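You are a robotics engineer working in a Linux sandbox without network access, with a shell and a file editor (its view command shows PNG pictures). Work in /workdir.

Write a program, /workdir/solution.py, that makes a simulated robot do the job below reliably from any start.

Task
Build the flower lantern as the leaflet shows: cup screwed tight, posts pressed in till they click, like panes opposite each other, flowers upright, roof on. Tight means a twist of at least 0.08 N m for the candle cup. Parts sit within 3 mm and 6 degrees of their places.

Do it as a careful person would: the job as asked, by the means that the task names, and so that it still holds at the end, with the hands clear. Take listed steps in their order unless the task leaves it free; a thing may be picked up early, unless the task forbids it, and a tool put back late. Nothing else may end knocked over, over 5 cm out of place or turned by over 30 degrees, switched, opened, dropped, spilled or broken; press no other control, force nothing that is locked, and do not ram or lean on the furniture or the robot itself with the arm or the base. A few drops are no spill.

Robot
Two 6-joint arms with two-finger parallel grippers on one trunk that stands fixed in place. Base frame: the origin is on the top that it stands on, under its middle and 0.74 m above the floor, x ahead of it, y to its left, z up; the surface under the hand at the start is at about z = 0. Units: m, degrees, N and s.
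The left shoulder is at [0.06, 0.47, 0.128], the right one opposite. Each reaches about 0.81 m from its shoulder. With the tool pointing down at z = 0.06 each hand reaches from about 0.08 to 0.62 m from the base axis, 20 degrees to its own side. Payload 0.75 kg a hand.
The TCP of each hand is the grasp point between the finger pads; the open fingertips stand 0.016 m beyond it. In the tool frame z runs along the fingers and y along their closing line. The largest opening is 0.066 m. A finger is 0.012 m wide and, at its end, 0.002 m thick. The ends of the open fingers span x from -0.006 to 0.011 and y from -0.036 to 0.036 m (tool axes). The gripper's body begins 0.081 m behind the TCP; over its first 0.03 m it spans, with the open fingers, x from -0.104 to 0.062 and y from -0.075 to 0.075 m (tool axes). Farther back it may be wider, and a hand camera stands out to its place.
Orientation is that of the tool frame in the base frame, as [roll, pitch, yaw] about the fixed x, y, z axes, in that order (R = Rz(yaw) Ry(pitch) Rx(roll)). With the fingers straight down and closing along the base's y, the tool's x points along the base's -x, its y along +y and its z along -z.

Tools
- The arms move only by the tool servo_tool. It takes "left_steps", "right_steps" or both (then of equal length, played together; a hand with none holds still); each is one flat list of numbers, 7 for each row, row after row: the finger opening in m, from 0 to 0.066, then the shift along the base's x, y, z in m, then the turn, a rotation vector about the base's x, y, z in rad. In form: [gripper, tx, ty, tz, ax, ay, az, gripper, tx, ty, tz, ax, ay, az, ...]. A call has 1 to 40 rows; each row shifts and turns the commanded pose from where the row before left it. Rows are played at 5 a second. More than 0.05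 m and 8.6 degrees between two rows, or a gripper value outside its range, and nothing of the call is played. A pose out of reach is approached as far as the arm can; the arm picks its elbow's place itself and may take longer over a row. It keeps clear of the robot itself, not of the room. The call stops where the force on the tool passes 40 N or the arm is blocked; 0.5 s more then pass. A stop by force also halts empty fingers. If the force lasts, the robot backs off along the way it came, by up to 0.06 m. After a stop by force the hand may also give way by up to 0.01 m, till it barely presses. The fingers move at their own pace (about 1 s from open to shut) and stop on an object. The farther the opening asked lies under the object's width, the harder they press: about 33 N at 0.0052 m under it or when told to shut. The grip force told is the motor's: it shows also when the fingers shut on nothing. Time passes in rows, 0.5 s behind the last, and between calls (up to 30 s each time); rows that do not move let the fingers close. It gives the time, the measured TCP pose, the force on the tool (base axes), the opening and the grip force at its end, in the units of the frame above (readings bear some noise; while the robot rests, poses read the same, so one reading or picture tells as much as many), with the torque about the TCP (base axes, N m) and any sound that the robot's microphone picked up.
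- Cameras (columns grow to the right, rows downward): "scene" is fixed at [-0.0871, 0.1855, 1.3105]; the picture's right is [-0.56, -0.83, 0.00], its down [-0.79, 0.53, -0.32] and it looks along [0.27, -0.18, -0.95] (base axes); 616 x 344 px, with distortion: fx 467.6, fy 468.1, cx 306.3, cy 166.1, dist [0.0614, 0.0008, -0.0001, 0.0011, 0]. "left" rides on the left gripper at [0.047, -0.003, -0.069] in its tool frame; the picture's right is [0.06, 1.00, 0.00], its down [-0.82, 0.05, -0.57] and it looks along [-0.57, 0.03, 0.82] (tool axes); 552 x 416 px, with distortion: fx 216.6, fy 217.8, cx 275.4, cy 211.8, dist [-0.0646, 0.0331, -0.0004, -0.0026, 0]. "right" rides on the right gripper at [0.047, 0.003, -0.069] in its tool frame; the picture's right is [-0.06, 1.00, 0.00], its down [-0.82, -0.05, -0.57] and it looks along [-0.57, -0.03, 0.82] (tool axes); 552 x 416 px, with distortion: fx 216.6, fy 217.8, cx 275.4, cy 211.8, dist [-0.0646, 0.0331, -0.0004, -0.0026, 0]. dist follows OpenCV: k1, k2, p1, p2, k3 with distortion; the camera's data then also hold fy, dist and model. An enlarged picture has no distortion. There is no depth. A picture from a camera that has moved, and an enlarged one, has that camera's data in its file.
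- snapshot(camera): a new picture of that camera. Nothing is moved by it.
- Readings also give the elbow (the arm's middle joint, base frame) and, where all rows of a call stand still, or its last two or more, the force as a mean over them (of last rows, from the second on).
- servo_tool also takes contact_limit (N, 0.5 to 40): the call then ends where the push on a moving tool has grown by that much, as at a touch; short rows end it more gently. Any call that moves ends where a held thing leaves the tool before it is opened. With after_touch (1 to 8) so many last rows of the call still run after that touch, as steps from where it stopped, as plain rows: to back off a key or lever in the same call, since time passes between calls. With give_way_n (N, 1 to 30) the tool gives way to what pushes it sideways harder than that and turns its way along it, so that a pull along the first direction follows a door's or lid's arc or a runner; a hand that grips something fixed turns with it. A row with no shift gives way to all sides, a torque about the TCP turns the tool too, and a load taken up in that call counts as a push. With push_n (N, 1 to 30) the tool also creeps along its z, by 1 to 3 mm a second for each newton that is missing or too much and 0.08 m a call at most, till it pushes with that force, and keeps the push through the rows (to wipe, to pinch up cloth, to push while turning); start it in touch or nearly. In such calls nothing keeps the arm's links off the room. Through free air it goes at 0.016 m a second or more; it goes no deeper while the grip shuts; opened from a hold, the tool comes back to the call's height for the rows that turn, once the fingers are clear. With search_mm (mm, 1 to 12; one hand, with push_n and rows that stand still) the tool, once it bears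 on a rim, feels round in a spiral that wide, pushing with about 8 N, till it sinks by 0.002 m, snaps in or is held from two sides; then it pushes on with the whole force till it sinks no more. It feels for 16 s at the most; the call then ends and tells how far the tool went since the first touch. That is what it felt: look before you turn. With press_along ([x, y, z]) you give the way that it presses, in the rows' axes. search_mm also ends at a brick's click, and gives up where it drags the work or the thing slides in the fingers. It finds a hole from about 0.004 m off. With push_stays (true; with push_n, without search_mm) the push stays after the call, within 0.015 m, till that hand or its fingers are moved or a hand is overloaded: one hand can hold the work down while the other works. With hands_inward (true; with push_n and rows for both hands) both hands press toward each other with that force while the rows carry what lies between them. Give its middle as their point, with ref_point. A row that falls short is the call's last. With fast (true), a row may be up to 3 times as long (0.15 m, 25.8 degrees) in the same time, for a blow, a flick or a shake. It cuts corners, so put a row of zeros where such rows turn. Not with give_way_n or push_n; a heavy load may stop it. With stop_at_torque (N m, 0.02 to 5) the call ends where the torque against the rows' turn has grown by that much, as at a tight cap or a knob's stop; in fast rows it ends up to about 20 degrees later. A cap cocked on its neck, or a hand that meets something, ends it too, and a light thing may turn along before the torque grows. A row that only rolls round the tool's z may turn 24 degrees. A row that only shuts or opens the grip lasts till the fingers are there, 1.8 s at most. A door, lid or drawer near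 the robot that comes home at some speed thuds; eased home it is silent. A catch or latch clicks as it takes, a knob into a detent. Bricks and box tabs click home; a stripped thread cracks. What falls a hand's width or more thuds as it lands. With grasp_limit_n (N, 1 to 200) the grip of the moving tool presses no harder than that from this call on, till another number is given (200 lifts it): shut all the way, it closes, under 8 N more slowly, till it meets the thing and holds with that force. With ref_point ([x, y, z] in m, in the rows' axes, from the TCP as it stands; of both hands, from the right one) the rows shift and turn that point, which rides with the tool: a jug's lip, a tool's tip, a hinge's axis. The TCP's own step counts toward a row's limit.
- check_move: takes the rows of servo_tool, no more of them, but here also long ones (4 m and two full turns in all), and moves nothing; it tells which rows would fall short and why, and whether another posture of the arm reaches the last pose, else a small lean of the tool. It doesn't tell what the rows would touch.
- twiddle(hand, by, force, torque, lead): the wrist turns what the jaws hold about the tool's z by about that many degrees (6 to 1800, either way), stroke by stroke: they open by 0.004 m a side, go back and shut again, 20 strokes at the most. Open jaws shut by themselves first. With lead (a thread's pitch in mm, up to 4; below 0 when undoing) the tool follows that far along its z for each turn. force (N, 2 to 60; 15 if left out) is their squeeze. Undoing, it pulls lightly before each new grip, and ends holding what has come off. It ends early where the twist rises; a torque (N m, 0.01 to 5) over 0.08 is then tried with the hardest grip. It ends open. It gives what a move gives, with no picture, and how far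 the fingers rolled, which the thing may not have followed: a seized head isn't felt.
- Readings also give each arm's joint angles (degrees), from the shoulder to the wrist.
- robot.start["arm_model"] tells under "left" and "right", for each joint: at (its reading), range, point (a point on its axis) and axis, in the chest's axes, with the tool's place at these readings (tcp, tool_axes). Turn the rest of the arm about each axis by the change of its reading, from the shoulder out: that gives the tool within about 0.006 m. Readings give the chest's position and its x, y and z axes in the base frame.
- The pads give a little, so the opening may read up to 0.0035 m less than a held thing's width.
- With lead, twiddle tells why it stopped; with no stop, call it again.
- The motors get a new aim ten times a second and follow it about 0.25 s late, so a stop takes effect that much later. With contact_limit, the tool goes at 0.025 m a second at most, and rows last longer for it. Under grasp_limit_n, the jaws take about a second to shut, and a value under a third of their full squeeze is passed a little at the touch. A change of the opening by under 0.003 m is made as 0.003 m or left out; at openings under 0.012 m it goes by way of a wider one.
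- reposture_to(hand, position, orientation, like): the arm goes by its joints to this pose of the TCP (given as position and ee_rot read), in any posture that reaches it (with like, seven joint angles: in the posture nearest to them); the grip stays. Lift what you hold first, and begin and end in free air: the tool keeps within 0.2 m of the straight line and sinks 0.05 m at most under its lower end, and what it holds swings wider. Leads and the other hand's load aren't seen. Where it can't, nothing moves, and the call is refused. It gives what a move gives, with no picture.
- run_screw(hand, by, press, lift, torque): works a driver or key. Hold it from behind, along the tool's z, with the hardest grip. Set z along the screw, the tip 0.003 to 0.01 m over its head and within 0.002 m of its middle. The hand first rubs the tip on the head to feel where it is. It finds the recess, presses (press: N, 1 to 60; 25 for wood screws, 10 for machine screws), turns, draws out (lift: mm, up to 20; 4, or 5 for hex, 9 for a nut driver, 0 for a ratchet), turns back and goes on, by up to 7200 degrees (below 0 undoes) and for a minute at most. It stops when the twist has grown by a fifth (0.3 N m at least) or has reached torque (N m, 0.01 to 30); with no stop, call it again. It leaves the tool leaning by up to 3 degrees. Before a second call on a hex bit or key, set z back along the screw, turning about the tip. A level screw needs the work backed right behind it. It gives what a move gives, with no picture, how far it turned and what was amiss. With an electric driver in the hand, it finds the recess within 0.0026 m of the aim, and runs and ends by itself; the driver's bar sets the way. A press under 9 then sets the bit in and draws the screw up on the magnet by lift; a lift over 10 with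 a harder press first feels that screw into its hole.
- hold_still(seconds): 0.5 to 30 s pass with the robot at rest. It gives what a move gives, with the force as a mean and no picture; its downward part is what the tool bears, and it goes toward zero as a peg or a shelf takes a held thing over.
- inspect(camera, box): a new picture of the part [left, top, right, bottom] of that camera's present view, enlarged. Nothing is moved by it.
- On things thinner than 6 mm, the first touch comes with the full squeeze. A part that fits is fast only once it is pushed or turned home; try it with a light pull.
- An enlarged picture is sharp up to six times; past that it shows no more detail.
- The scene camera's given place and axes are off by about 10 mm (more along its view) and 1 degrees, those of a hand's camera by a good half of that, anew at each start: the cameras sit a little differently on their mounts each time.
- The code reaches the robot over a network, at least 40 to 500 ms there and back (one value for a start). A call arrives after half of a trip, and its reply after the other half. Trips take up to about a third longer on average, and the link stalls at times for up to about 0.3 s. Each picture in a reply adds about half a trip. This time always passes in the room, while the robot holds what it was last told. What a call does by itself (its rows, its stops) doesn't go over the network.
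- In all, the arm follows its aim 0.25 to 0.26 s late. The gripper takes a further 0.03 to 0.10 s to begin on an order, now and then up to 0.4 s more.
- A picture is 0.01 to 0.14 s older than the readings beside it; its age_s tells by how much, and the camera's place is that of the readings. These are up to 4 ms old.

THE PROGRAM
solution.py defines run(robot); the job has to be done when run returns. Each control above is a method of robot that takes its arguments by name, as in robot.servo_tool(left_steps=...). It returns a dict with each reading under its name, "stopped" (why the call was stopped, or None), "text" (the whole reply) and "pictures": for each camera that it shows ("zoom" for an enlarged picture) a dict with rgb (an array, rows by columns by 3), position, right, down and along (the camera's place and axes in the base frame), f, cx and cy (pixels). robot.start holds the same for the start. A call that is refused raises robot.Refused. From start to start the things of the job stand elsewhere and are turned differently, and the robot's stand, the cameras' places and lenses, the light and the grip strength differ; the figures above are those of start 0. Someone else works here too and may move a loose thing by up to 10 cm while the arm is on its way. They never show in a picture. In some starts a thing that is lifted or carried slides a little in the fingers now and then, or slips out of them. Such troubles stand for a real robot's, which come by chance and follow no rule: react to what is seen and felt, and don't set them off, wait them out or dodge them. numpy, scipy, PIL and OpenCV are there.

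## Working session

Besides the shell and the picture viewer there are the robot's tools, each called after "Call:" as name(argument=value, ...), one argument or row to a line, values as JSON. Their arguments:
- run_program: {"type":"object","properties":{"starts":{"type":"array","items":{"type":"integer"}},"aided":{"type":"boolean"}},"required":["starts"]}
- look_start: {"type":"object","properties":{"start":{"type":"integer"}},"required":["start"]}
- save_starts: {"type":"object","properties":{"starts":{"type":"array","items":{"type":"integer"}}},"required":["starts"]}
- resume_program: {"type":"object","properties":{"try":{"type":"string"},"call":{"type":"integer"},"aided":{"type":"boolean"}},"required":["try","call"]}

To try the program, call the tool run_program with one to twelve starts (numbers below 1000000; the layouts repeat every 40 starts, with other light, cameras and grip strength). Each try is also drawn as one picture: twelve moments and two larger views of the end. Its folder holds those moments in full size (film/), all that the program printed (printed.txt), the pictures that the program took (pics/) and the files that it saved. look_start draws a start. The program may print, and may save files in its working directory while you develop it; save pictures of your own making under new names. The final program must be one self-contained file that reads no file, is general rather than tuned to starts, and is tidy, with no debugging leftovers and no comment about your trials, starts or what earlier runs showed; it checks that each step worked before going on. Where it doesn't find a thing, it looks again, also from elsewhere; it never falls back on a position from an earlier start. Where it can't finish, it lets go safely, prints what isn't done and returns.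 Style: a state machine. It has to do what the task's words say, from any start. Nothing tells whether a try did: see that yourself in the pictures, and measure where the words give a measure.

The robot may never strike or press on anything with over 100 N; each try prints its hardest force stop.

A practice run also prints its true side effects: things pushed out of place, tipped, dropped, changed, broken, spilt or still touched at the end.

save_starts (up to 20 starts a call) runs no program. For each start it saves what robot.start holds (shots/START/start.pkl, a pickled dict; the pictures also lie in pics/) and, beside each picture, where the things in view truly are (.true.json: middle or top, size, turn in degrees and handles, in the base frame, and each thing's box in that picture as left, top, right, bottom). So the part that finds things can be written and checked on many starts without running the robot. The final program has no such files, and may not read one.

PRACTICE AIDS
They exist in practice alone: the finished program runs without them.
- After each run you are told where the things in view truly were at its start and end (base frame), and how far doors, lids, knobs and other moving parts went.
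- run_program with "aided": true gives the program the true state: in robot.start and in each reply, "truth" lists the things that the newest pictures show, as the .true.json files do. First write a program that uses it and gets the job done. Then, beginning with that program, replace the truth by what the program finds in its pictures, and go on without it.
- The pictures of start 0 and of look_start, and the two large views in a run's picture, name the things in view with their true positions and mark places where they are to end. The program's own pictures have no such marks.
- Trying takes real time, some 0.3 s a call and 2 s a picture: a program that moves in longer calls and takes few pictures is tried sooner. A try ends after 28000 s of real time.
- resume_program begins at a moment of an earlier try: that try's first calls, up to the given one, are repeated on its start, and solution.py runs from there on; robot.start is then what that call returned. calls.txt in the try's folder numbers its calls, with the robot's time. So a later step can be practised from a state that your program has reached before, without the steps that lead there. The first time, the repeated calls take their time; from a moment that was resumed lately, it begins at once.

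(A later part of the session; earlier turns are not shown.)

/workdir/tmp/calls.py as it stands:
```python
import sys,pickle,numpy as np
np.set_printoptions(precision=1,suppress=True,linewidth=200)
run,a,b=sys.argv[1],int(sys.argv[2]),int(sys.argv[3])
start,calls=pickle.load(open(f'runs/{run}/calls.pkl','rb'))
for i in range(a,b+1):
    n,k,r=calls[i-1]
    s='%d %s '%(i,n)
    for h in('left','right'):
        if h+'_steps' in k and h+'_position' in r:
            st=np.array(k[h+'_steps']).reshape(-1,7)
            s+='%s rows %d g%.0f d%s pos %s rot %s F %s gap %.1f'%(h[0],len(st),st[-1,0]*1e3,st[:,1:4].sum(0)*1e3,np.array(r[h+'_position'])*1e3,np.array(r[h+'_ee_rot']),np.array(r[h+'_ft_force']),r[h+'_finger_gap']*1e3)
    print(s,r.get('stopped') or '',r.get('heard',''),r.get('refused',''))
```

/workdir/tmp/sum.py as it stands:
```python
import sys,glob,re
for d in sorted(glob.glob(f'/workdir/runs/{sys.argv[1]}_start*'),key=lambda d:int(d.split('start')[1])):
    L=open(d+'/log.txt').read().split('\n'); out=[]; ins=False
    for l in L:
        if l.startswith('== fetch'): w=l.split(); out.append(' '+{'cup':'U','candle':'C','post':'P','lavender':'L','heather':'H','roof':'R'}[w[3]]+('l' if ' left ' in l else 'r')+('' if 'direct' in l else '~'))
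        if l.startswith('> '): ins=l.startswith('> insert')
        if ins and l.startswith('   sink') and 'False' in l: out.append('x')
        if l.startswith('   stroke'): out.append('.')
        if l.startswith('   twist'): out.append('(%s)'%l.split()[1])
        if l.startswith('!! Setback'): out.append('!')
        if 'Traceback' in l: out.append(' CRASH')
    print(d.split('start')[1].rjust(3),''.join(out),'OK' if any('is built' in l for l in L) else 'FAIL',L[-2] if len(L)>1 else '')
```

Call:
run_program(
  starts=[41,48,69,70,71,74,75,76,54,46,61,44],
)

```text
start 41: the program ran to its end; ended at 1245 s after 806 calls; force stops 0; side effects: none; picture: runs/026_start41/film.png
truly, at the start (base frame, m): lantern plinth middle [0.29, 0.016, 0.025], turned -95.0 degrees; beeswax candle middle [0.515, 0.277, 0.032], turned 170.0 degrees; lavender pane middle [0.337, -0.144, 0.067], turned -95.0 degrees; heather pane middle [0.327, -0.268, 0.067], turned -95.0 degrees; heather pane middle [0.217, -0.133, 0.067], turned -95.0 degrees; lavender pane middle [0.207, -0.258, 0.067], turned -95.0 degrees; lantern roof middle [0.336, 0.215, 0.04], turned -107.0 degrees; candle cup middle [0.169, 0.117, 0.024], turned 56.0 degrees; grooved post middle [0.231, 0.327, 0.081], turned -95.0 degrees; grooved post middle [0.291, 0.322, 0.081], turned -95.0 degrees; grooved post middle [0.351, 0.317, 0.081], turned -95.0 degrees; grooved post middle [0.41, 0.312, 0.081], turned -95.0 degrees; flower lantern work board middle [0.29, 0.016, 0.014], turned -95.0 degrees; flower lantern leaflet middle [0.579, -0.018, 0.133], turned -90.0 degrees; purple square bead middle [0.253, 0.45, 0.024], turned -42.0 degrees; pink fluted bead middle [0.383, 0.45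, 0.023], turned -90.0 degrees
truly, at the end (base frame, m): lantern plinth middle [0.292, 0.013, 0.025], turned -95.0 degrees; beeswax candle middle [0.292, 0.012, 0.075], turned 135.0 degrees; lavender pane middle [0.339, 0.008, 0.087], turned -94.0 degrees; heather pane middle [0.288, -0.035, 0.087], turned -5.0 degrees; heather pane middle [0.296, 0.06, 0.087], turned -5.0 degrees; lavender pane middle [0.244, 0.016, 0.087], turned -95.0 degrees; lantern roof middle [0.292, 0.012, 0.175], turned -95.0 degrees; candle cup middle [0.292, 0.013, 0.044], turned 71.0 degrees; grooved post middle [0.336, -0.039, 0.089], turned -94.0 degrees; grooved post middle [0.344, 0.057, 0.089], turned -95.0 degrees; grooved post middle [0.248, 0.064, 0.089], turned -94.0 degrees; grooved post middle [0.24, -0.031, 0.089], turned 178.0 degrees; purple square bead middle [0.253, 0.45, 0.024], turned -42.0 degrees; green ball bead middle [0.243, 0.55, 0.029], turned -90.0 degrees; pink fluted bead middle [0.383, 0.45, 0.023], turned -90.0 degrees; blue cone bead middle [0.383, 0.55, 0.025], turned -90.0 degrees
The cup is in place.
The candle is in place.
The post is in place.
The post is in place.
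The post is in place.
The post is in place.
The lavender pane is in place.
The lavender pane is in place.
The heather pane is in place.
The heather pane is in place.
The roof is in place.
The lantern is built.

start 48: the program ran to its end; ended at 1598 s after 976 calls; force stops 0; side effects: none; picture: runs/026_start48/film.png
truly, at the start (base frame, m): lantern plinth middle [0.325, 0.053, 0.025], turned -81.0 degrees; beeswax candle middle [0.165, 0.28, 0.043], turned -142.0 degrees; lavender pane middle [0.409, -0.09, 0.067], turned -81.0 degrees; heather pane middle [0.429, -0.214, 0.067], turned -81.0 degrees; heather pane middle [0.291, -0.109, 0.067], turned -81.0 degrees; lavender pane middle [0.311, -0.233, 0.067], turned -81.0 degrees; lantern roof middle [0.351, 0.24, 0.04], turned -81.0 degrees; candle cup middle [0.149, 0.197, 0.019], turned 107.0 degrees; grooved post middle [0.192, 0.341, 0.081], turned -81.0 degrees; grooved post middle [0.252, 0.35, 0.081], turned -81.0 degrees; grooved post middle [0.311, 0.36, 0.081], turned -81.0 degrees; grooved post middle [0.37, 0.37, 0.081], turned -81.0 degrees; flower lantern work board middle [0.325, 0.053, 0.014], turned -81.0 degrees; purple square bead middle [0.303, 0.5, 0.024], turned -42.0 degrees; pink fluted bead middle [0.433, 0.5, 0.023], turned -90.0 degrees; flower lantern leaflet middle [0.632, 0.05, 0.133], turned -90.0 degrees
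truly, at the end (base frame, m): lantern plinth middle [0.329, 0.049, 0.025], turned -82.0 degrees; beeswax candle middle [0.329, 0.048, 0.075], turned -132.0 degrees; lavender pane middle [0.376, 0.055, 0.087], turned -82.0 degrees; heather pane middle [0.336, 0.001, 0.087], turned 8.0 degrees; heather pane middle [0.322, 0.096, 0.087], turned 8.0 degrees; lavender pane middle [0.281, 0.042, 0.087], turned -82.0 degrees; lantern roof middle [0.329, 0.049, 0.175], turned -82.0 degrees; candle cup middle [0.329, 0.049, 0.044], turned 170.0 degrees; grooved post middle [0.288, -0.005, 0.089], turned -83.0 degrees; grooved post middle [0.383, 0.008, 0.089], turned -82.0 degrees; grooved post middle [0.37, 0.103, 0.089], turned -82.0 degrees; grooved post middle [0.275, 0.09, 0.089], turned -83.0 degrees; purple square bead middle [0.303, 0.5, 0.024], turned -42.0 degrees; green ball bead middle [0.293, 0.6, 0.029], turned -90.0 degrees; pink fluted bead middle [0.433, 0.5, 0.023], turned -90.0 degrees; blue cone bead middle [0.433, 0.6, 0.025], turned -90.0 degrees
The cup is in place.
The candle is in place.
The post is in place.
The post is in place.
The post is in place.
The post is in place.
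The lavender pane is in place.
The lavender pane is in place.
The heather pane is in place.
The heather pane is in place.
The roof is in place.
The lantern is built.

start 69: the program ran to its end; ended at 1362 s after 834 calls; force stops 0; side effects: none; picture: runs/026_start69/film.png
truly, at the start (base frame, m): lantern plinth middle [0.303, 0.063, 0.025], turned -86.0 degrees; beeswax candle middle [0.179, 0.317, 0.043], turned 171.0 degrees; lavender pane middle [0.374, -0.087, 0.067], turned -86.0 degrees; heather pane middle [0.382, -0.212, 0.067], turned -86.0 degrees; heather pane middle [0.254, -0.095, 0.067], turned -86.0 degrees; lavender pane middle [0.262, -0.22, 0.067], turned -86.0 degrees; lantern roof middle [0.346, 0.247, 0.04], turned -86.0 degrees; candle cup middle [0.185, 0.218, 0.024], turned 14.0 degrees; grooved post middle [0.199, 0.362, 0.081], turned -86.0 degrees; grooved post middle [0.258, 0.366, 0.081], turned -86.0 degrees; grooved post middle [0.318, 0.37, 0.081], turned -86.0 degrees; grooved post middle [0.378, 0.374, 0.081], turned -86.0 degrees; flower lantern work board middle [0.303, 0.063, 0.014], turned -86.0 degrees; flower lantern leaflet middle [0.581, 0.059, 0.133], turned -90.0 degrees; purple square bead middle [0.253, 0.5, 0.024], turned -42.0 degrees; pink fluted bead middle [0.383, 0.5, 0.023], turned -90.0 degrees
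truly, at the end (base frame, m): lantern plinth middle [0.306, 0.059, 0.025], turned -86.0 degrees; beeswax candle middle [0.307, 0.058, 0.075], turned 175.0 degrees; lavender pane middle [0.354, 0.061, 0.087], turned -86.0 degrees; heather pane middle [0.31, 0.011, 0.087], turned 4.0 degrees; heather pane middle [0.303, 0.107, 0.087], turned 4.0 degrees; lavender pane middle [0.258, 0.056, 0.087], turned -86.0 degrees; lantern roof middle [0.306, 0.059, 0.175], turned -86.0 degrees; candle cup middle [0.306, 0.059, 0.044], turned 3.0 degrees; grooved post middle [0.255, 0.104, 0.089], turned -87.0 degrees; grooved post middle [0.357, 0.014, 0.089], turned -86.0 degrees; grooved post middle [0.351, 0.11, 0.089], turned -86.0 degrees; grooved post middle [0.261, 0.008, 0.089], turned -177.0 degrees; purple square bead middle [0.253, 0.5, 0.024], turned -42.0 degrees; pink fluted bead middle [0.383, 0.5, 0.023], turned -90.0 degrees; green ball bead middle [0.243, 0.6, 0.029], turned -90.0 degrees; blue cone bead middle [0.383, 0.6, 0.025], turned -90.0 degrees
The cup is in place.
The candle is in place.
The post is in place.
The post is in place.
The post is in place.
The post is in place.
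The lavender pane is in place.
The lavender pane is in place.
The heather pane is in place.
The heather pane is in place.
The roof is in place.
The lantern is built.

start 70: the program ran to its end; ended at 1372 s after 872 calls; force stops 0; side effects: none; picture: runs/026_start70/film.png
truly, at the start (base frame, m): lantern plinth middle [0.363, -0.05, 0.025], turned -90.0 degrees; beeswax candle middle [0.172, 0.184, 0.032], turned -125.0 degrees; lavender pane middle [0.423, -0.205, 0.067], turned -90.0 degrees; heather pane middle [0.423, -0.33, 0.067], turned -90.0 degrees; heather pane middle [0.303, -0.205, 0.067], turned -90.0 degrees; lavender pane middle [0.303, -0.33, 0.067], turned -90.0 degrees; lantern roof middle [0.414, 0.113, 0.04], turned 20.0 degrees; candle cup middle [0.258, 0.034, 0.024], turned 95.0 degrees; grooved post middle [0.278, 0.255, 0.081], turned -90.0 degrees; grooved post middle [0.338, 0.255, 0.081], turned -90.0 degrees; grooved post middle [0.398, 0.255, 0.081], turned -90.0 degrees; grooved post middle [0.458, 0.255, 0.081], turned -90.0 degrees; flower lantern work board middle [0.363, -0.05, 0.014], turned -90.0 degrees; flower lantern leaflet middle [0.632, -0.05, 0.133], turned -90.0 degrees; purple square bead middle [0.303, 0.4, 0.024], turned -42.0 degrees; pink fluted bead middle [0.433, 0.4, 0.023], turned -90.0 degrees
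truly, at the end (base frame, m): lantern plinth middle [0.364, -0.047, 0.025], turned -90.0 degrees; beeswax candle middle [0.364, -0.048, 0.075], turned -110.0 degrees; lavender pane middle [0.317, -0.047, 0.087], turned -90.0 degrees; heather pane middle [0.365, 0.0, 0.087], turned 0.0 degrees; heather pane middle [0.364, -0.095, 0.087], turned 0.0 degrees; lavender pane middle [0.412, -0.047, 0.087], turned -90.0 degrees; lantern roof middle [0.365, -0.048, 0.175], turned 90.0 degrees; candle cup middle [0.364, -0.047, 0.044], turned 83.0 degrees; grooved post middle [0.412, -0.096, 0.089], turned -90.0 degrees; grooved post middle [0.316, -0.095, 0.089], turned -91.0 degrees; grooved post middle [0.413, 0.0, 0.089], turned -90.0 degrees; grooved post middle [0.317, 0.001, 0.089], turned -90.0 degrees; purple square bead middle [0.303, 0.4, 0.024], turned -42.0 degrees; green ball bead middle [0.293, 0.5, 0.029], turned -90.0 degrees; pink fluted bead middle [0.433, 0.4, 0.023], turned -90.0 degrees; blue cone bead middle [0.433, 0.5, 0.025], turned -90.0 degrees
The cup is in place.
The candle is in place.
The post is in place.
The post is in place.
The post is in place.
The post is in place.
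The lavender pane is in place.
The lavender pane is in place.
The heather pane is in place.
The heather pane is in place.
The roof is in place.
The lantern is built.

start 71: the program ran to its end; ended at 1552 s after 868 calls; force stops 0; side effects: none; picture: runs/026_start71/film.png
truly, at the start (base frame, m): lantern plinth middle [0.266, -0.042, 0.025], turned -88.0 degrees; beeswax candle middle [0.219, 0.205, 0.043], turned -62.0 degrees; lavender pane middle [0.331, -0.195, 0.067], turned -88.0 degrees; heather pane middle [0.335, -0.32, 0.067], turned -88.0 degrees; heather pane middle [0.211, -0.199, 0.067], turned -88.0 degrees; lavender pane middle [0.215, -0.324, 0.067], turned -88.0 degrees; lantern roof middle [0.34, 0.167, 0.04], turned 79.0 degrees; candle cup middle [0.095, 0.294, 0.014], turned -49.0 degrees; grooved post middle [0.171, 0.26, 0.081], turned -88.0 degrees; grooved post middle [0.231, 0.262, 0.081], turned -88.0 degrees; grooved post middle [0.291, 0.264, 0.081], turned -88.0 degrees; grooved post middle [0.351, 0.266, 0.081], turned -88.0 degrees; flower lantern work board middle [0.266, -0.042, 0.014], turned -88.0 degrees; pink fluted bead middle [0.383, 0.4, 0.023], turned -90.0 degrees; flower lantern leaflet middle [0.567, -0.014, 0.133], turned -87.0 degrees; purple square bead middle [0.253, 0.4, 0.024], turned -42.0 degrees
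truly, at the end (base frame, m): lantern plinth middle [0.268, -0.044, 0.025], turned -88.0 degrees; beeswax candle middle [0.268, -0.044, 0.075], turned -132.0 degrees; lavender pane middle [0.315, -0.042, 0.087], turned -88.0 degrees; heather pane middle [0.266, 0.004, 0.087], turned 2.0 degrees; heather pane middle [0.27, -0.091, 0.087], turned 2.0 degrees; lavender pane middle [0.22, -0.045, 0.087], turned -88.0 degrees; lantern roof middle [0.267, -0.043, 0.175], turned 92.0 degrees; grooved post middle [0.314, 0.006, 0.089], turned -88.0 degrees; grooved post middle [0.317, -0.09, 0.089], turned -89.0 degrees; grooved post middle [0.221, -0.093, 0.089], turned -88.0 degrees; grooved post middle [0.218, 0.003, 0.089], turned -88.0 degrees; purple square bead middle [0.253, 0.4, 0.024], turned -42.0 degrees; pink fluted bead middle [0.383, 0.4, 0.023], turned -90.0 degrees; green ball bead middle [0.243, 0.5, 0.029], turned -90.0 degrees; blue cone bead middle [0.383, 0.5, 0.025], turned -90.0 degrees; candle dish middle [0.313, 0.63, 0.026], turned -90.0 degrees
The cup is in place.
The candle is in place.
The post is in place.
The post is in place.
The post is in place.
The post is in place.
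The lavender pane is in place.
The lavender pane is in place.
The heather pane is in place.
The heather pane is in place.
The roof is in place.
The lantern is built.

start 74: the program ran to its end; ended at 1311 s after 826 calls; force stops 0; side effects: none; picture: runs/026_start74/film.png
truly, at the start (base frame, m): lantern plinth middle [0.263, 0.044, 0.025], turned -91.0 degrees; beeswax candle middle [0.445, 0.41, 0.032], turned -71.0 degrees; lavender pane middle [0.319, -0.113, 0.067], turned -91.0 degrees; heather pane middle [0.316, -0.238, 0.067], turned -91.0 degrees; heather pane middle [0.2, -0.11, 0.067], turned -91.0 degrees; lavender pane middle [0.196, -0.235, 0.067], turned -91.0 degrees; lantern roof middle [0.323, 0.222, 0.04], turned -91.0 degrees; candle cup middle [0.174, 0.245, 0.024], turned -123.0 degrees; grooved post middle [0.186, 0.351, 0.081], turned -91.0 degrees; grooved post middle [0.246, 0.349, 0.081], turned -91.0 degrees; grooved post middle [0.306, 0.348, 0.081], turned -91.0 degrees; grooved post middle [0.366, 0.346, 0.081], turned -91.0 degrees; flower lantern work board middle [0.263, 0.044, 0.014], turned -91.0 degrees; flower lantern leaflet middle [0.56, 0.026, 0.133], turned -83.0 degrees; purple square bead middle [0.253, 0.5, 0.024], turned -42.0 degrees; pink fluted bead middle [0.383, 0.5, 0.023], turned -90.0 degrees
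truly, at the end (base frame, m): lantern plinth middle [0.265, 0.042, 0.025], turned -91.0 degrees; beeswax candle middle [0.265, 0.041, 0.075], turned -132.0 degrees; lavender pane middle [0.313, 0.041, 0.087], turned -91.0 degrees; heather pane middle [0.264, -0.006, 0.087], turned -1.0 degrees; heather pane middle [0.266, 0.09, 0.087], turned -1.0 degrees; lavender pane middle [0.217, 0.043, 0.087], turned -91.0 degrees; lantern roof middle [0.265, 0.042, 0.175], turned -91.0 degrees; candle cup middle [0.265, 0.042, 0.044], turned -113.0 degrees; grooved post middle [0.218, 0.091, 0.089], turned -91.0 degrees; grooved post middle [0.312, -0.007, 0.089], turned -91.0 degrees; grooved post middle [0.314, 0.089, 0.089], turned -92.0 degrees; grooved post middle [0.216, -0.005, 0.089], turned 179.0 degrees; purple square bead middle [0.253, 0.5, 0.024], turned -42.0 degrees; pink fluted bead middle [0.383, 0.5, 0.023], turned -90.0 degrees; green ball bead middle [0.243, 0.6, 0.029], turned -90.0 degrees; blue cone bead middle [0.383, 0.6, 0.025], turned -90.0 degrees
The cup is in place.
The candle is in place.
The post is in place.
The post is in place.
The post is in place.
The post is in place.
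The lavender pane is in place.
The lavender pane is in place.
The heather pane is in place.
The heather pane is in place.
The roof is in place.
The lantern is built.

start 75: the program ran to its end; ended at 1646 s after 856 calls; force stops 0; side effects: none; picture: runs/026_start75/film.png
truly, at the start (base frame, m): lantern plinth middle [0.363, 0.0, 0.025], turned -90.0 degrees; beeswax candle middle [0.356, 0.361, 0.032], turned 1.0 degrees; lavender pane middle [0.423, -0.155, 0.067], turned -90.0 degrees; heather pane middle [0.423, -0.28, 0.067], turned -90.0 degrees; heather pane middle [0.303, -0.155, 0.067], turned -90.0 degrees; lavender pane middle [0.303, -0.28, 0.067], turned -90.0 degrees; lantern roof middle [0.377, 0.173, 0.04], turned -105.0 degrees; candle cup middle [0.182, 0.182, 0.013], turned -99.0 degrees; grooved post middle [0.278, 0.305, 0.081], turned -90.0 degrees; grooved post middle [0.338, 0.305, 0.081], turned -90.0 degrees; grooved post middle [0.398, 0.305, 0.081], turned -90.0 degrees; grooved post middle [0.458, 0.305, 0.081], turned -90.0 degrees; flower lantern work board middle [0.363, 0.0, 0.014], turned -90.0 degrees; purple square bead middle [0.303, 0.45, 0.024], turned -42.0 degrees; flower lantern leaflet middle [0.621, -0.002, 0.133], turned -91.0 degrees
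truly, at the end (base frame, m): lantern plinth middle [0.363, -0.001, 0.025], turned -94.0 degrees; beeswax candle middle [0.363, -0.001, 0.075], turned -48.0 degrees; lavender pane middle [0.315, 0.002, 0.087], turned -94.0 degrees; heather pane middle [0.36, -0.048, 0.087], turned -4.0 degrees; heather pane middle [0.366, 0.047, 0.087], turned -4.0 degrees; lavender pane middle [0.411, -0.004, 0.087], turned -94.0 degrees; lantern roof middle [0.363, -0.001, 0.175], turned -94.0 degrees; candle cup middle [0.363, -0.001, 0.044], turned -113.0 degrees; grooved post middle [0.408, -0.052, 0.089], turned -94.0 degrees; grooved post middle [0.312, -0.045, 0.089], turned -94.0 degrees; grooved post middle [0.414, 0.044, 0.089], turned -94.0 degrees; grooved post middle [0.318, 0.05, 0.089], turned -94.0 degrees; purple square bead middle [0.303, 0.45, 0.024], turned -42.0 degrees; green ball bead middle [0.293, 0.55, 0.029], turned -90.0 degrees; pink fluted bead middle [0.433, 0.45, 0.023], turned -90.0 degrees; blue cone bead middle [0.433, 0.55, 0.025], turned -90.0 degrees
The cup is in place.
The candle is in place.
The post is in place.
The post is in place.
The post is in place.
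The post is in place.
The lavender pane is in place.
The lavender pane is in place.
The heather pane is in place.
The heather pane is in place.
The roof is in place.
The lantern is built.

start 76: the program ran to its end; ended at 1522 s after 914 calls; force stops 0; side effects: none; picture: runs/026_start76/film.png
truly, at the start (base frame, m): lantern plinth middle [0.294, -0.035, 0.025], turned -89.0 degrees; beeswax candle middle [0.513, 0.318, 0.032], turned 122.0 degrees; lavender pane middle [0.357, -0.189, 0.067], turned -89.0 degrees; heather pane middle [0.36, -0.314, 0.067], turned -89.0 degrees; heather pane middle [0.237, -0.192, 0.067], turned -89.0 degrees; lavender pane middle [0.24, -0.316, 0.067], turned -89.0 degrees; lantern roof middle [0.298, 0.152, 0.04], turned -114.0 degrees; candle cup middle [0.117, 0.082, 0.013], turned 126.0 degrees; grooved post middle [0.201, 0.268, 0.081], turned -89.0 degrees; grooved post middle [0.261, 0.269, 0.081], turned -89.0 degrees; grooved post middle [0.321, 0.271, 0.081], turned -89.0 degrees; grooved post middle [0.381, 0.272, 0.081], turned -89.0 degrees; flower lantern work board middle [0.294, -0.035, 0.014], turned -89.0 degrees; flower lantern leaflet middle [0.567, -0.043, 0.133], turned -91.0 degrees; pink fluted bead middle [0.383, 0.45, 0.023], turned -90.0 degrees; purple square bead middle [0.253, 0.45, 0.024], turned -42.0 degrees
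truly, at the end (base frame, m): lantern plinth middle [0.294, -0.036, 0.025], turned -89.0 degrees; beeswax candle middle [0.295, -0.036, 0.075], turned 58.0 degrees; lavender pane middle [0.343, -0.035, 0.087], turned -89.0 degrees; heather pane middle [0.293, 0.012, 0.087], turned 1.0 degrees; heather pane middle [0.296, -0.084, 0.087], turned 2.0 degrees; lavender pane middle [0.246, -0.038, 0.087], turned -89.0 degrees; lantern roof middle [0.294, -0.036, 0.175], turned -89.0 degrees; grooved post middle [0.248, -0.085, 0.089], turned -89.0 degrees; grooved post middle [0.344, -0.083, 0.089], turned -88.0 degrees; grooved post middle [0.341, 0.013, 0.089], turned -89.0 degrees; grooved post middle [0.245, 0.011, 0.089], turned -89.0 degrees; purple square bead middle [0.253, 0.45, 0.024], turned -42.0 degrees; pink fluted bead middle [0.383, 0.45, 0.023], turned -90.0 degrees; green ball bead middle [0.243, 0.55, 0.029], turned -90.0 degrees; blue cone bead middle [0.383, 0.55, 0.025], turned -90.0 degrees; candle dish middle [0.313, 0.68, 0.026], turned -90.0 degrees
The cup is in place.
The candle is in place.
The post is in place.
The post is in place.
The post is in place.
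The post is in place.
The lavender pane is in place.
The lavender pane is in place.
The heather pane is in place.
The heather pane is in place.
Setback in "carry": stopped in row 7 (left hand): the held thing left the tool; the commanded pose is now the measured one
The roof is in place.
The lantern is built.

start 54: the program ran to its end; ended at 1561 s after 945 calls; force stops 0; side effects: none; picture: runs/026_start54/film.png
truly, at the start (base frame, m): lantern plinth middle [0.373, 0.074, 0.025], turned -89.0 degrees; beeswax candle middle [0.192, 0.3, 0.032], turned -125.0 degrees; lavender pane middle [0.436, -0.08, 0.067], turned -89.0 degrees; heather pane middle [0.438, -0.205, 0.067], turned -89.0 degrees; heather pane middle [0.316, -0.081, 0.067], turned -89.0 degrees; lavender pane middle [0.318, -0.206, 0.067], turned -89.0 degrees; lantern roof middle [0.398, 0.267, 0.04], turned -89.0 degrees; candle cup middle [0.241, 0.435, 0.013], turned -177.0 degrees; grooved post middle [0.283, 0.378, 0.081], turned -89.0 degrees; grooved post middle [0.343, 0.379, 0.081], turned -89.0 degrees; grooved post middle [0.403, 0.38, 0.081], turned -89.0 degrees; grooved post middle [0.463, 0.381, 0.081], turned -89.0 degrees; flower lantern work board middle [0.373, 0.074, 0.014], turned -89.0 degrees; flower lantern leaflet middle [0.632, 0.1, 0.133], turned -90.0 degrees; purple square bead middle [0.303, 0.55, 0.024], turned -42.0 degrees; pink fluted bead middle [0.433, 0.55, 0.023], turned -90.0 degrees
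truly, at the end (base frame, m): lantern plinth middle [0.374, 0.073, 0.025], turned -89.0 degrees; beeswax candle middle [0.375, 0.072, 0.075], turned -122.0 degrees; lavender pane middle [0.326, 0.072, 0.087], turned -89.0 degrees; heather pane middle [0.375, 0.025, 0.087], turned -179.0 degrees; heather pane middle [0.373, 0.121, 0.087], turned 1.0 degrees; lavender pane middle [0.422, 0.075, 0.087], turned -89.0 degrees; lantern roof middle [0.374, 0.073, 0.175], turned -89.0 degrees; candle cup middle [0.374, 0.073, 0.044], turned 128.0 degrees; grooved post middle [0.327, 0.025, 0.089], turned -89.0 degrees; grooved post middle [0.423, 0.026, 0.089], turned -89.0 degrees; grooved post middle [0.421, 0.122, 0.089], turned -90.0 degrees; grooved post middle [0.325, 0.12, 0.089], turned -90.0 degrees; purple square bead middle [0.303, 0.55, 0.024], turned -42.0 degrees; pink fluted bead middle [0.433, 0.55, 0.023], turned -90.0 degrees; green ball bead middle [0.293, 0.65, 0.029], turned -90.0 degrees; flower lantern work board middle [0.374, 0.074, 0.014], turned -89.0 degrees
Setback in "fetch": stopped in row 5 (left hand): the held thing left the tool; the commanded pose is now the measured one
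The cup is in place.
The candle is in place.
The post is in place.
The post is in place.
The post is in place.
The post is in place.
The lavender pane is in place.
The lavender pane is in place.
The heather pane is in place.
The heather pane is in place.
The roof is in place.
The lantern is built.

start 46: the program ran to its end; ended at 1524 s after 946 calls; force stops 0; side effects: none; picture: runs/026_start46/film.png
truly, at the start (base frame, m): lantern plinth middle [0.357, -0.102, 0.025], turned -94.0 degrees; beeswax candle middle [0.17, 0.037, 0.019], turned -95.0 degrees; lavender pane middle [0.407, -0.26, 0.067], turned -94.0 degrees; heather pane middle [0.398, -0.385, 0.067], turned -94.0 degrees; heather pane middle [0.287, -0.252, 0.067], turned -94.0 degrees; lavender pane middle [0.278, -0.377, 0.067], turned -94.0 degrees; lantern roof middle [0.424, 0.074, 0.04], turned -94.0 degrees; candle cup middle [0.466, 0.25, 0.014], turned -25.0 degrees; grooved post middle [0.293, 0.208, 0.081], turned -94.0 degrees; grooved post middle [0.353, 0.204, 0.081], turned -94.0 degrees; grooved post middle [0.413, 0.2, 0.081], turned -94.0 degrees; grooved post middle [0.473, 0.196, 0.081], turned -94.0 degrees; flower lantern work board middle [0.357, -0.102, 0.014], turned -94.0 degrees; purple square bead middle [0.303, 0.35, 0.024], turned -42.0 degrees; pink fluted bead middle [0.433, 0.35, 0.023], turned -90.0 degrees; flower lantern leaflet middle [0.632, -0.1, 0.133], turned -90.0 degrees
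truly, at the end (base frame, m): lantern plinth middle [0.358, -0.1, 0.025], turned -94.0 degrees; lavender pane middle [0.406, -0.104, 0.087], turned -94.0 degrees; heather pane middle [0.361, -0.052, 0.087], turned -4.0 degrees; heather pane middle [0.355, -0.148, 0.087], turned -4.0 degrees; lavender pane middle [0.311, -0.097, 0.087], turned -94.0 degrees; lantern roof middle [0.358, -0.1, 0.175], turned -94.0 degrees; grooved post middle [0.403, -0.152, 0.089], turned 176.0 degrees; grooved post middle [0.41, -0.056, 0.089], turned -95.0 degrees; grooved post middle [0.314, -0.049, 0.089], turned -94.0 degrees; grooved post middle [0.307, -0.145, 0.089], turned -94.0 degrees; purple square bead middle [0.303, 0.35, 0.024], turned -42.0 degrees; green ball bead middle [0.293, 0.45, 0.029], turned -90.0 degrees; pink fluted bead middle [0.433, 0.35, 0.023], turned -90.0 degrees; blue cone bead middle [0.433, 0.45, 0.025], turned -90.0 degrees; candle dish middle [0.363, 0.58, 0.026], turned -90.0 degrees; stacking candle work board middle [0.363, 0.58, 0.017], turned -90.0 degrees
The cup is in place.
The candle is in place.
The post is in place.
The post is in place.
The post is in place.
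The post is in place.
The lavender pane is in place.
The lavender pane is in place.
The heather pane is in place.
The heather pane is in place.
The roof is in place.
The lantern is built.

start 61: the program ran to its end; ended at 1433 s after 890 calls; force stops 1, the hardest at 50 N; side effects: none; picture: runs/026_start61/film.png
truly, at the start (base frame, m): lantern plinth middle [0.357, 0.11, 0.025], turned -88.0 degrees; beeswax candle middle [0.225, 0.182, 0.043], turned 79.0 degrees; lavender pane middle [0.421, -0.043, 0.067], turned -88.0 degrees; heather pane middle [0.425, -0.168, 0.067], turned -88.0 degrees; heather pane middle [0.302, -0.047, 0.067], turned -88.0 degrees; lavender pane middle [0.305, -0.172, 0.067], turned -88.0 degrees; lantern roof middle [0.427, 0.31, 0.04], turned 74.0 degrees; candle cup middle [0.201, 0.459, 0.018], turned -124.0 degrees; grooved post middle [0.264, 0.412, 0.081], turned -88.0 degrees; grooved post middle [0.324, 0.414, 0.081], turned -88.0 degrees; grooved post middle [0.384, 0.416, 0.081], turned -88.0 degrees; grooved post middle [0.444, 0.417, 0.081], turned -88.0 degrees; flower lantern work board middle [0.357, 0.11, 0.014], turned -88.0 degrees; flower lantern leaflet middle [0.632, 0.111, 0.133], turned -89.0 degrees; purple square bead middle [0.303, 0.55, 0.024], turned -42.0 degrees; pink fluted bead middle [0.433, 0.55, 0.023], turned -90.0 degrees
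truly, at the end (base frame, m): lantern plinth middle [0.36, 0.106, 0.025], turned -89.0 degrees; beeswax candle middle [0.361, 0.106, 0.075], turned 95.0 degrees; lavender pane middle [0.408, 0.106, 0.087], turned -89.0 degrees; heather pane middle [0.361, 0.058, 0.087], turned -179.0 degrees; heather pane middle [0.36, 0.154, 0.087], turned 1.0 degrees; lavender pane middle [0.312, 0.105, 0.087], turned -89.0 degrees; lantern roof middle [0.36, 0.107, 0.175], turned 91.0 degrees; candle cup middle [0.36, 0.106, 0.044], turned 139.0 degrees; grooved post middle [0.408, 0.155, 0.089], turned -90.0 degrees; grooved post middle [0.409, 0.059, 0.089], turned -89.0 degrees; grooved post middle [0.312, 0.153, 0.089], turned -89.0 degrees; grooved post middle [0.313, 0.057, 0.089], turned -179.0 degrees; purple square bead middle [0.303, 0.55, 0.024], turned -42.0 degrees; pink fluted bead middle [0.433, 0.55, 0.023], turned -90.0 degrees; green ball bead middle [0.293, 0.65, 0.029], turned -90.0 degrees; flower lantern work board middle [0.358, 0.109, 0.014], turned -88.0 degrees
Setback in "fetch": stopped in row 1 (left hand): the force on the tool passed its limit at 50 N (the readings are from after the stop); the commanded pose is now the measured one
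The cup is in place.
The candle is in place.
The post is in place.
The post is in place.
The post is in place.
The post is in place.
The lavender pane is in place.
The lavender pane is in place.
The heather pane is in place.
The heather pane is in place.
The roof is in place.
The lantern is built.

start 44: the program ran to its end; ended at 1364 s after 865 calls; force stops 0; side effects: none; picture: runs/026_start44/film.png
truly, at the start (base frame, m): lantern plinth middle [0.351, 0.041, 0.025], turned -92.0 degrees; beeswax candle middle [0.359, 0.446, 0.019], turned -2.0 degrees; lavender pane middle [0.405, -0.116, 0.067], turned -92.0 degrees; heather pane middle [0.401, -0.24, 0.067], turned -92.0 degrees; heather pane middle [0.286, -0.112, 0.067], turned -92.0 degrees; lavender pane middle [0.281, -0.237, 0.067], turned -92.0 degrees; lantern roof middle [0.411, 0.219, 0.04], turned -92.0 degrees; candle cup middle [0.236, 0.211, 0.024], turned 119.0 degrees; grooved post middle [0.276, 0.349, 0.081], turned -92.0 degrees; grooved post middle [0.335, 0.347, 0.081], turned -92.0 degrees; grooved post middle [0.395, 0.345, 0.081], turned -92.0 degrees; grooved post middle [0.455, 0.343, 0.081], turned -92.0 degrees; flower lantern work board middle [0.351, 0.041, 0.014], turned -92.0 degrees; purple square bead middle [0.303, 0.55, 0.024], turned -42.0 degrees; flower lantern leaflet middle [0.626, 0.086, 0.133], turned -92.0 degrees; pink fluted bead middle [0.433, 0.55, 0.023], turned -90.0 degrees
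truly, at the end (base frame, m): lantern plinth middle [0.351, 0.041, 0.025], turned -92.0 degrees; beeswax candle middle [0.352, 0.041, 0.075], turned -113.0 degrees; lavender pane middle [0.303, 0.044, 0.087], turned -92.0 degrees; heather pane middle [0.35, -0.007, 0.087], turned -2.0 degrees; heather pane middle [0.353, 0.089, 0.087], turned -2.0 degrees; lavender pane middle [0.399, 0.04, 0.087], turned -92.0 degrees; lantern roof middle [0.351, 0.042, 0.175], turned -92.0 degrees; grooved post middle [0.401, 0.088, 0.089], turned -93.0 degrees; grooved post middle [0.397, -0.008, 0.089], turned -92.0 degrees; grooved post middle [0.305, 0.091, 0.089], turned -92.0 degrees; grooved post middle [0.301, -0.005, 0.089], turned 177.0 degrees; purple square bead middle [0.303, 0.55, 0.024], turned -42.0 degrees; pink fluted bead middle [0.433, 0.55, 0.023], turned -90.0 degrees; green ball bead middle [0.293, 0.65, 0.029], turned -90.0 degrees; blue cone bead middle [0.433, 0.65, 0.025], turned -90.0 degrees
The cup is in place.
The candle is in place.
The post is in place.
The post is in place.
The post is in place.
The post is in place.
The lavender pane is in place.
The lavender pane is in place.
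The heather pane is in place.
The heather pane is in place.
The roof is in place.
The lantern is built.
```

```bash
cd /workdir && python tmp/sum.py 026; grep -n -B9 -A16 "passed its limit" runs/026_start61/log.txt | grep -v calib | cut -c1-170 | head -30
```

```text
 41  Ul....(0.24) Cl Pl Pl Pl Pl Lr Lr Hl Hr Rl OK cpu 120 wall 1503
 44  Ul....(0.23) Cl~ Cl Pl Pl Pl Pl Lr Lr Hl Hr Rl OK cpu 124 wall 1526
 46  Ul~ Ur....(0.22) Cr~ Cr Prxx Pl Pl Pl Lr Lr Hr Hr Rr OK cpu 137 wall 1711
 48  Ul....(0.14).(0.22) Cl Pl Pl Plxx Plxx Ll Lrx Hl Hr Rl OK cpu 114 wall 1774
 54  Ul! Ul....(0.26) Cl Pl Pl Plx Pl Lr Lrx Hl Hr Rl OK cpu 129 wall 1704
 61  Ul~! Ul~ Ul....(0.26) Cl Pl Plx Pl Pl Ll Lr Hl Hr Rl OK cpu 151 wall 1619
 69  Ul....(0.26) Cl Pl Plx Pl Pl Ll Lr Hl Hr Rl OK cpu 110 wall 1571
 70  Ur....(0.21) Cl Pl Plx Pl Pl Lr Lr Hr Hr Rl OK cpu 111 wall 1563
 71  Ulx....(0.21) Cl Pl Pl Pl Pl Lr Lr Hr Hr Rl OK cpu 112 wall 1704
 74  Ul....(0.2) Cl Pl Pl Pl Plx Lr Lr Hl Hr Rl OK cpu 110 wall 1529
 75  Ul....(0.2) Cl Pl Pl Pl Pl Lr Lr Hl Hr Rl OK cpu 108 wall 1777
 76  Ul....(0.2) Cl Pl Pl Pl Pl Lr Lr Hr Hrx Rl! Rl OK cpu 123 wall 1686
3-   found roof #61 [422.09 314.24  10.61] tilt 1 sup 0.94/301 score 1.40
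4-   found candle #61 [216.89 192.6   11.39] tilt 1 sup 0.89/155 score 1.35
5-   found cup #61 [199.65 464.75   4.34] tilt 26 sup 0.82/78 score 1.22
8-   found cup #70 [203.21 465.22   6.66] tilt 27 sup 0.78/724 score 1.18
9-== fetch #70 cup left rest cost 4.7 tilt 31 short 0
11-   measure cup #75 [2.5, 0.0, -0.6, -0.3, -4.6, 0.0] sup 0.63 n 399
12:    #80 servo_tool STOP stopped in row 1 (left hand): the force on the tool passed its limit at 50 N (the readings are from after the stop); the commanded pose is now 
13:!! Setback in "fetch": stopped in row 1 (left hand): the force on the tool passed its limit at 50 N (the readings are from after the stop); the commanded pose is now t
14-> recover #80 t 190.2
15-== fetch #85 cup left rest cost 4.2 tilt 27 short 0
17-   measure cup #91 [-0.3, 0.5, -0.1, 0.8, 0.7, 0.0] sup 0.62 n 382
18-   picked #97 gap 45.4 grip 33.0
19-> carry #99 t 235.0
21-   measure cup #109 [-3.7, -0.2, 1.9, 1.2, 8.6, -0.0] sup 0.67 n 544
22-   measure cup #109 [-3.8, -0.1, 1.9, 1.7, 8.8, 3.2] sup 0.67 n 546
23-   measure cup #109 [-3.8, -0.1, 1.9, 1.9, 8.9, 3.9] sup 0.66 n 544
24-   hover #110 True -1.4,-0.2,13.3|2 (1)
26-   measure cup #116 [-0.1, 0.5, 0.3, 0.5, 0.1, 0.0] sup 0.66 n 456
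27-   measure cup #116 [-0.1, 0.5, 0.2, 0.5, 0.1, 0.2] sup 0.66 n 456
28-   measure cup #116 [-0.1, 0.5, 0.2, 0.5, 0.1, 0.2] sup 0.66 n 456
29-> set_down #116 t 264.3
```

```bash
cd /workdir; ls; wc -l src/*.py; python tmp/calls.py 026_start61 72 90
```

```text
__pycache__
dev.py
exp
mk.sh
pics
runs
shots
solution.py
src
start0
tmp
   141 src/a_geometry.py
    70 src/b_kinematics.py
   176 src/c_shapes.py
   133 src/d_things.py
   254 src/e_vision.py
   256 src/f_arm.py
   230 src/g_scene.py
   242 src/h_plan.py
   287 src/i_finder.py
   258 src/j_hands.py
   233 src/k_job.py
  2280 total
72 servo_tool l rows 26 g66 d[  2.3  91.3 -77.7] pos [212.7 469.5  73.7] rot [-167.1  -14.7  166.4] F [-3.7  0.2  0. ] gap 65.8   
73 hold_still    
74 snapshot    
75 inspect    
76 servo_tool l rows 2 g66 d[  0.7  -3.9 -11.9] pos [218.1 466.6  65.5] rot [-171.5  -16.2  168. ] F [0.5 0.8 2.9] gap 65.8   
77 servo_tool l rows 1 g66 d[-4.5 -0.5  0. ] pos [215.2 465.7  63.6] rot [-171.6  -16.7  167.5] F [4.1 0.3 0.2] gap 65.8   
78 servo_tool l rows 2 g66 d[ -5.   -0.7 -12.4] pos [209.6 466.5  53.4] rot [-171.3  -17.2  167.4] F [ 1.8 -0.2  3.1] gap 65.8   
79 servo_tool l rows 2 g66 d[ -3.   -2.5 -12.8] pos [214.5 461.5  46.5] rot [-170.4  -14.7  165.8] F [ 2.5  1.4 31.5] gap 65.8   
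80 servo_tool l rows 1 g66 d[-8.   2.5 -5.6] pos [214.4 460.9  46.8] rot [-170.4  -14.4  165.4] F [0.1 1.3 4.8] gap 65.8 stopped in row 1 (left hand): the force on the tool passed its limit at 50 N (the readings are from after the stop); the commanded pose is now the measured one  
81 servo_tool l rows 1 g66 d[ 2.6 -0.   1.8] pos [214.7 460.9  47. ] rot [-170.4  -14.3  165.4] F [-3.4  0.6  2.3] gap 65.8   
82 servo_tool l rows 2 g66 d[0. 0. 0.] pos [214.9 460.8  47.1] rot [-170.4  -14.3  165.5] F [-3.2  0.   2.1] gap 65.8   
83 servo_tool l rows 7 g66 d[13.2  5.4 48. ] pos [228.1 466.1  93.2] rot [-170.2  -15.   165.8] F [ 0.4 -1.  -4.6] gap 65.8   
84 servo_tool r rows 1 g66 d[-2.9 -1.5  0.3] pos [ 259.1 -378.9  314.5] rot [ 177.4    1.8 -132.5] F [4.1 1.4 1.9] gap 65.5   
85 servo_tool r rows 2 g66 d[0. 0. 0.] pos [ 259.  -378.9  314.4] rot [ 177.4    1.8 -132.5] F [3.4 1.  4.2] gap 65.5   
86 servo_tool l rows 25 g66 d[  13.  -105.6  216.3] pos [246.7 362.  307. ] rot [179.9  -0.7 136.6] F [ 0.4  0.3 -3.5] gap 65.8   
87 reposture_to    
88 servo_tool l rows 33 g66 d[ -30.2  107.7 -229.1] pos [211.9 469.8  75.4] rot [-170.4  -13.4  172.4] F [-4.4  0.  -2.5] gap 65.8   
89 hold_still    
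90 snapshot    
```

```bash
cd /workdir; cat tmp/near.py; OMP_NUM_THREADS=1 python tmp/near.py 026_start61 75 78 79 80
```

```text
import sys; sys.path.insert(0,'/workdir')
from dev import *
run=sys.argv[1]; look=int(sys.argv[2])
S=pickle.load(open(f'runs/{run}/states.pkl','rb')); first=max(k for k in S if k<look)+1
sc,(arms,focus)=restore(run,first); sc.board.name='board'
s,c=pickle.load(open(f'runs/{run}/calls.pkl','rb')); arm=sc.arms[arms[0]]
for n in map(int,sys.argv[3:]):
    arm.note(c[n-1][2]); b=arm.balls(arm.q,arm.gap); out=[]
    for o in sc.bodies()+sc.surroundings([arm.tool[:3,3]]):
        O=Obstacles([o]); d=O.clearance(b)
        if d<0.03:
            k=int(np.argmin([O.clearance(x[None]) for x in b])); out.append((getattr(o,'name','fixed'),round(d*1e3,1),(apply(inv(arm.tool),b[k,:3])*1e3).round().tolist()))
    print(n,(arm.tool[:3,3]*1e3).round(1),'leeway %.1f'%(arm.leeway(arm.q)*1e3),out)
for n in map(int,sys.argv[3:]):
    arm.note(c[n-1][2])
    print(n,[(apply(inv(arm.tool)@p.T,mm((0,0,139),(0,0,127)))*1e3).round().tolist() for p in sc.parts[:2]])
78 [210.1 476.7  52.7] leeway 17.0 [('post', 0.0, [-14.0, -50.0, -91.0]), ('post', 5.7, [-100.0, -6.0, -115.0]), ('post', 22.4, [-100.0, -6.0, -115.0]), ('cup', 13.0, [2.0, -34.0, 13.0]), (None, 24.2, [13.0, 42.0, -14.0])]
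79 [215.  471.7  45.8] leeway 20.8 [('board', 27.3, [-1.0, -34.0, 13.0]), ('post', -1.4, [-14.0, -50.0, -91.0]), ('post', 0.2, [-85.0, -6.0, -120.0]), ('post', 18.1, [-100.0, -6.0, -115.0]), ('cup', 10.8, [2.0, 34.0, 14.0]), (None, 19.8, [14.0, 44.0, -24.0])]
80 [214.8 471.1  46.1] leeway 20.6 [('board', 27.6, [-1.0, -34.0, 13.0]), ('post', -0.6, [-14.0, -50.0, -91.0]), ('post', -1.0, [-100.0, -6.0, -115.0]), ('post', 18.0, [-100.0, -6.0, -115.0]), ('cup', 10.5, [2.0, 34.0, 13.0]), (None, 20.0, [14.0, 44.0, -24.0])]
78 [[[-33.0, -58.0, -104.0], [-36.0, -56.0, -92.0]], [[-89.0, -46.0, -123.0], [-92.0, -44.0, -111.0]]]
79 [[[-31.0, -55.0, -108.0], [-34.0, -53.0, -96.0]], [[-87.0, -41.0, -124.0], [-90.0, -39.0, -113.0]]]
80 [[[-32.0, -53.0, -107.0], [-35.0, -51.0, -96.0]], [[-88.0, -40.0, -124.0], [-91.0, -38.0, -112.0]]]
```

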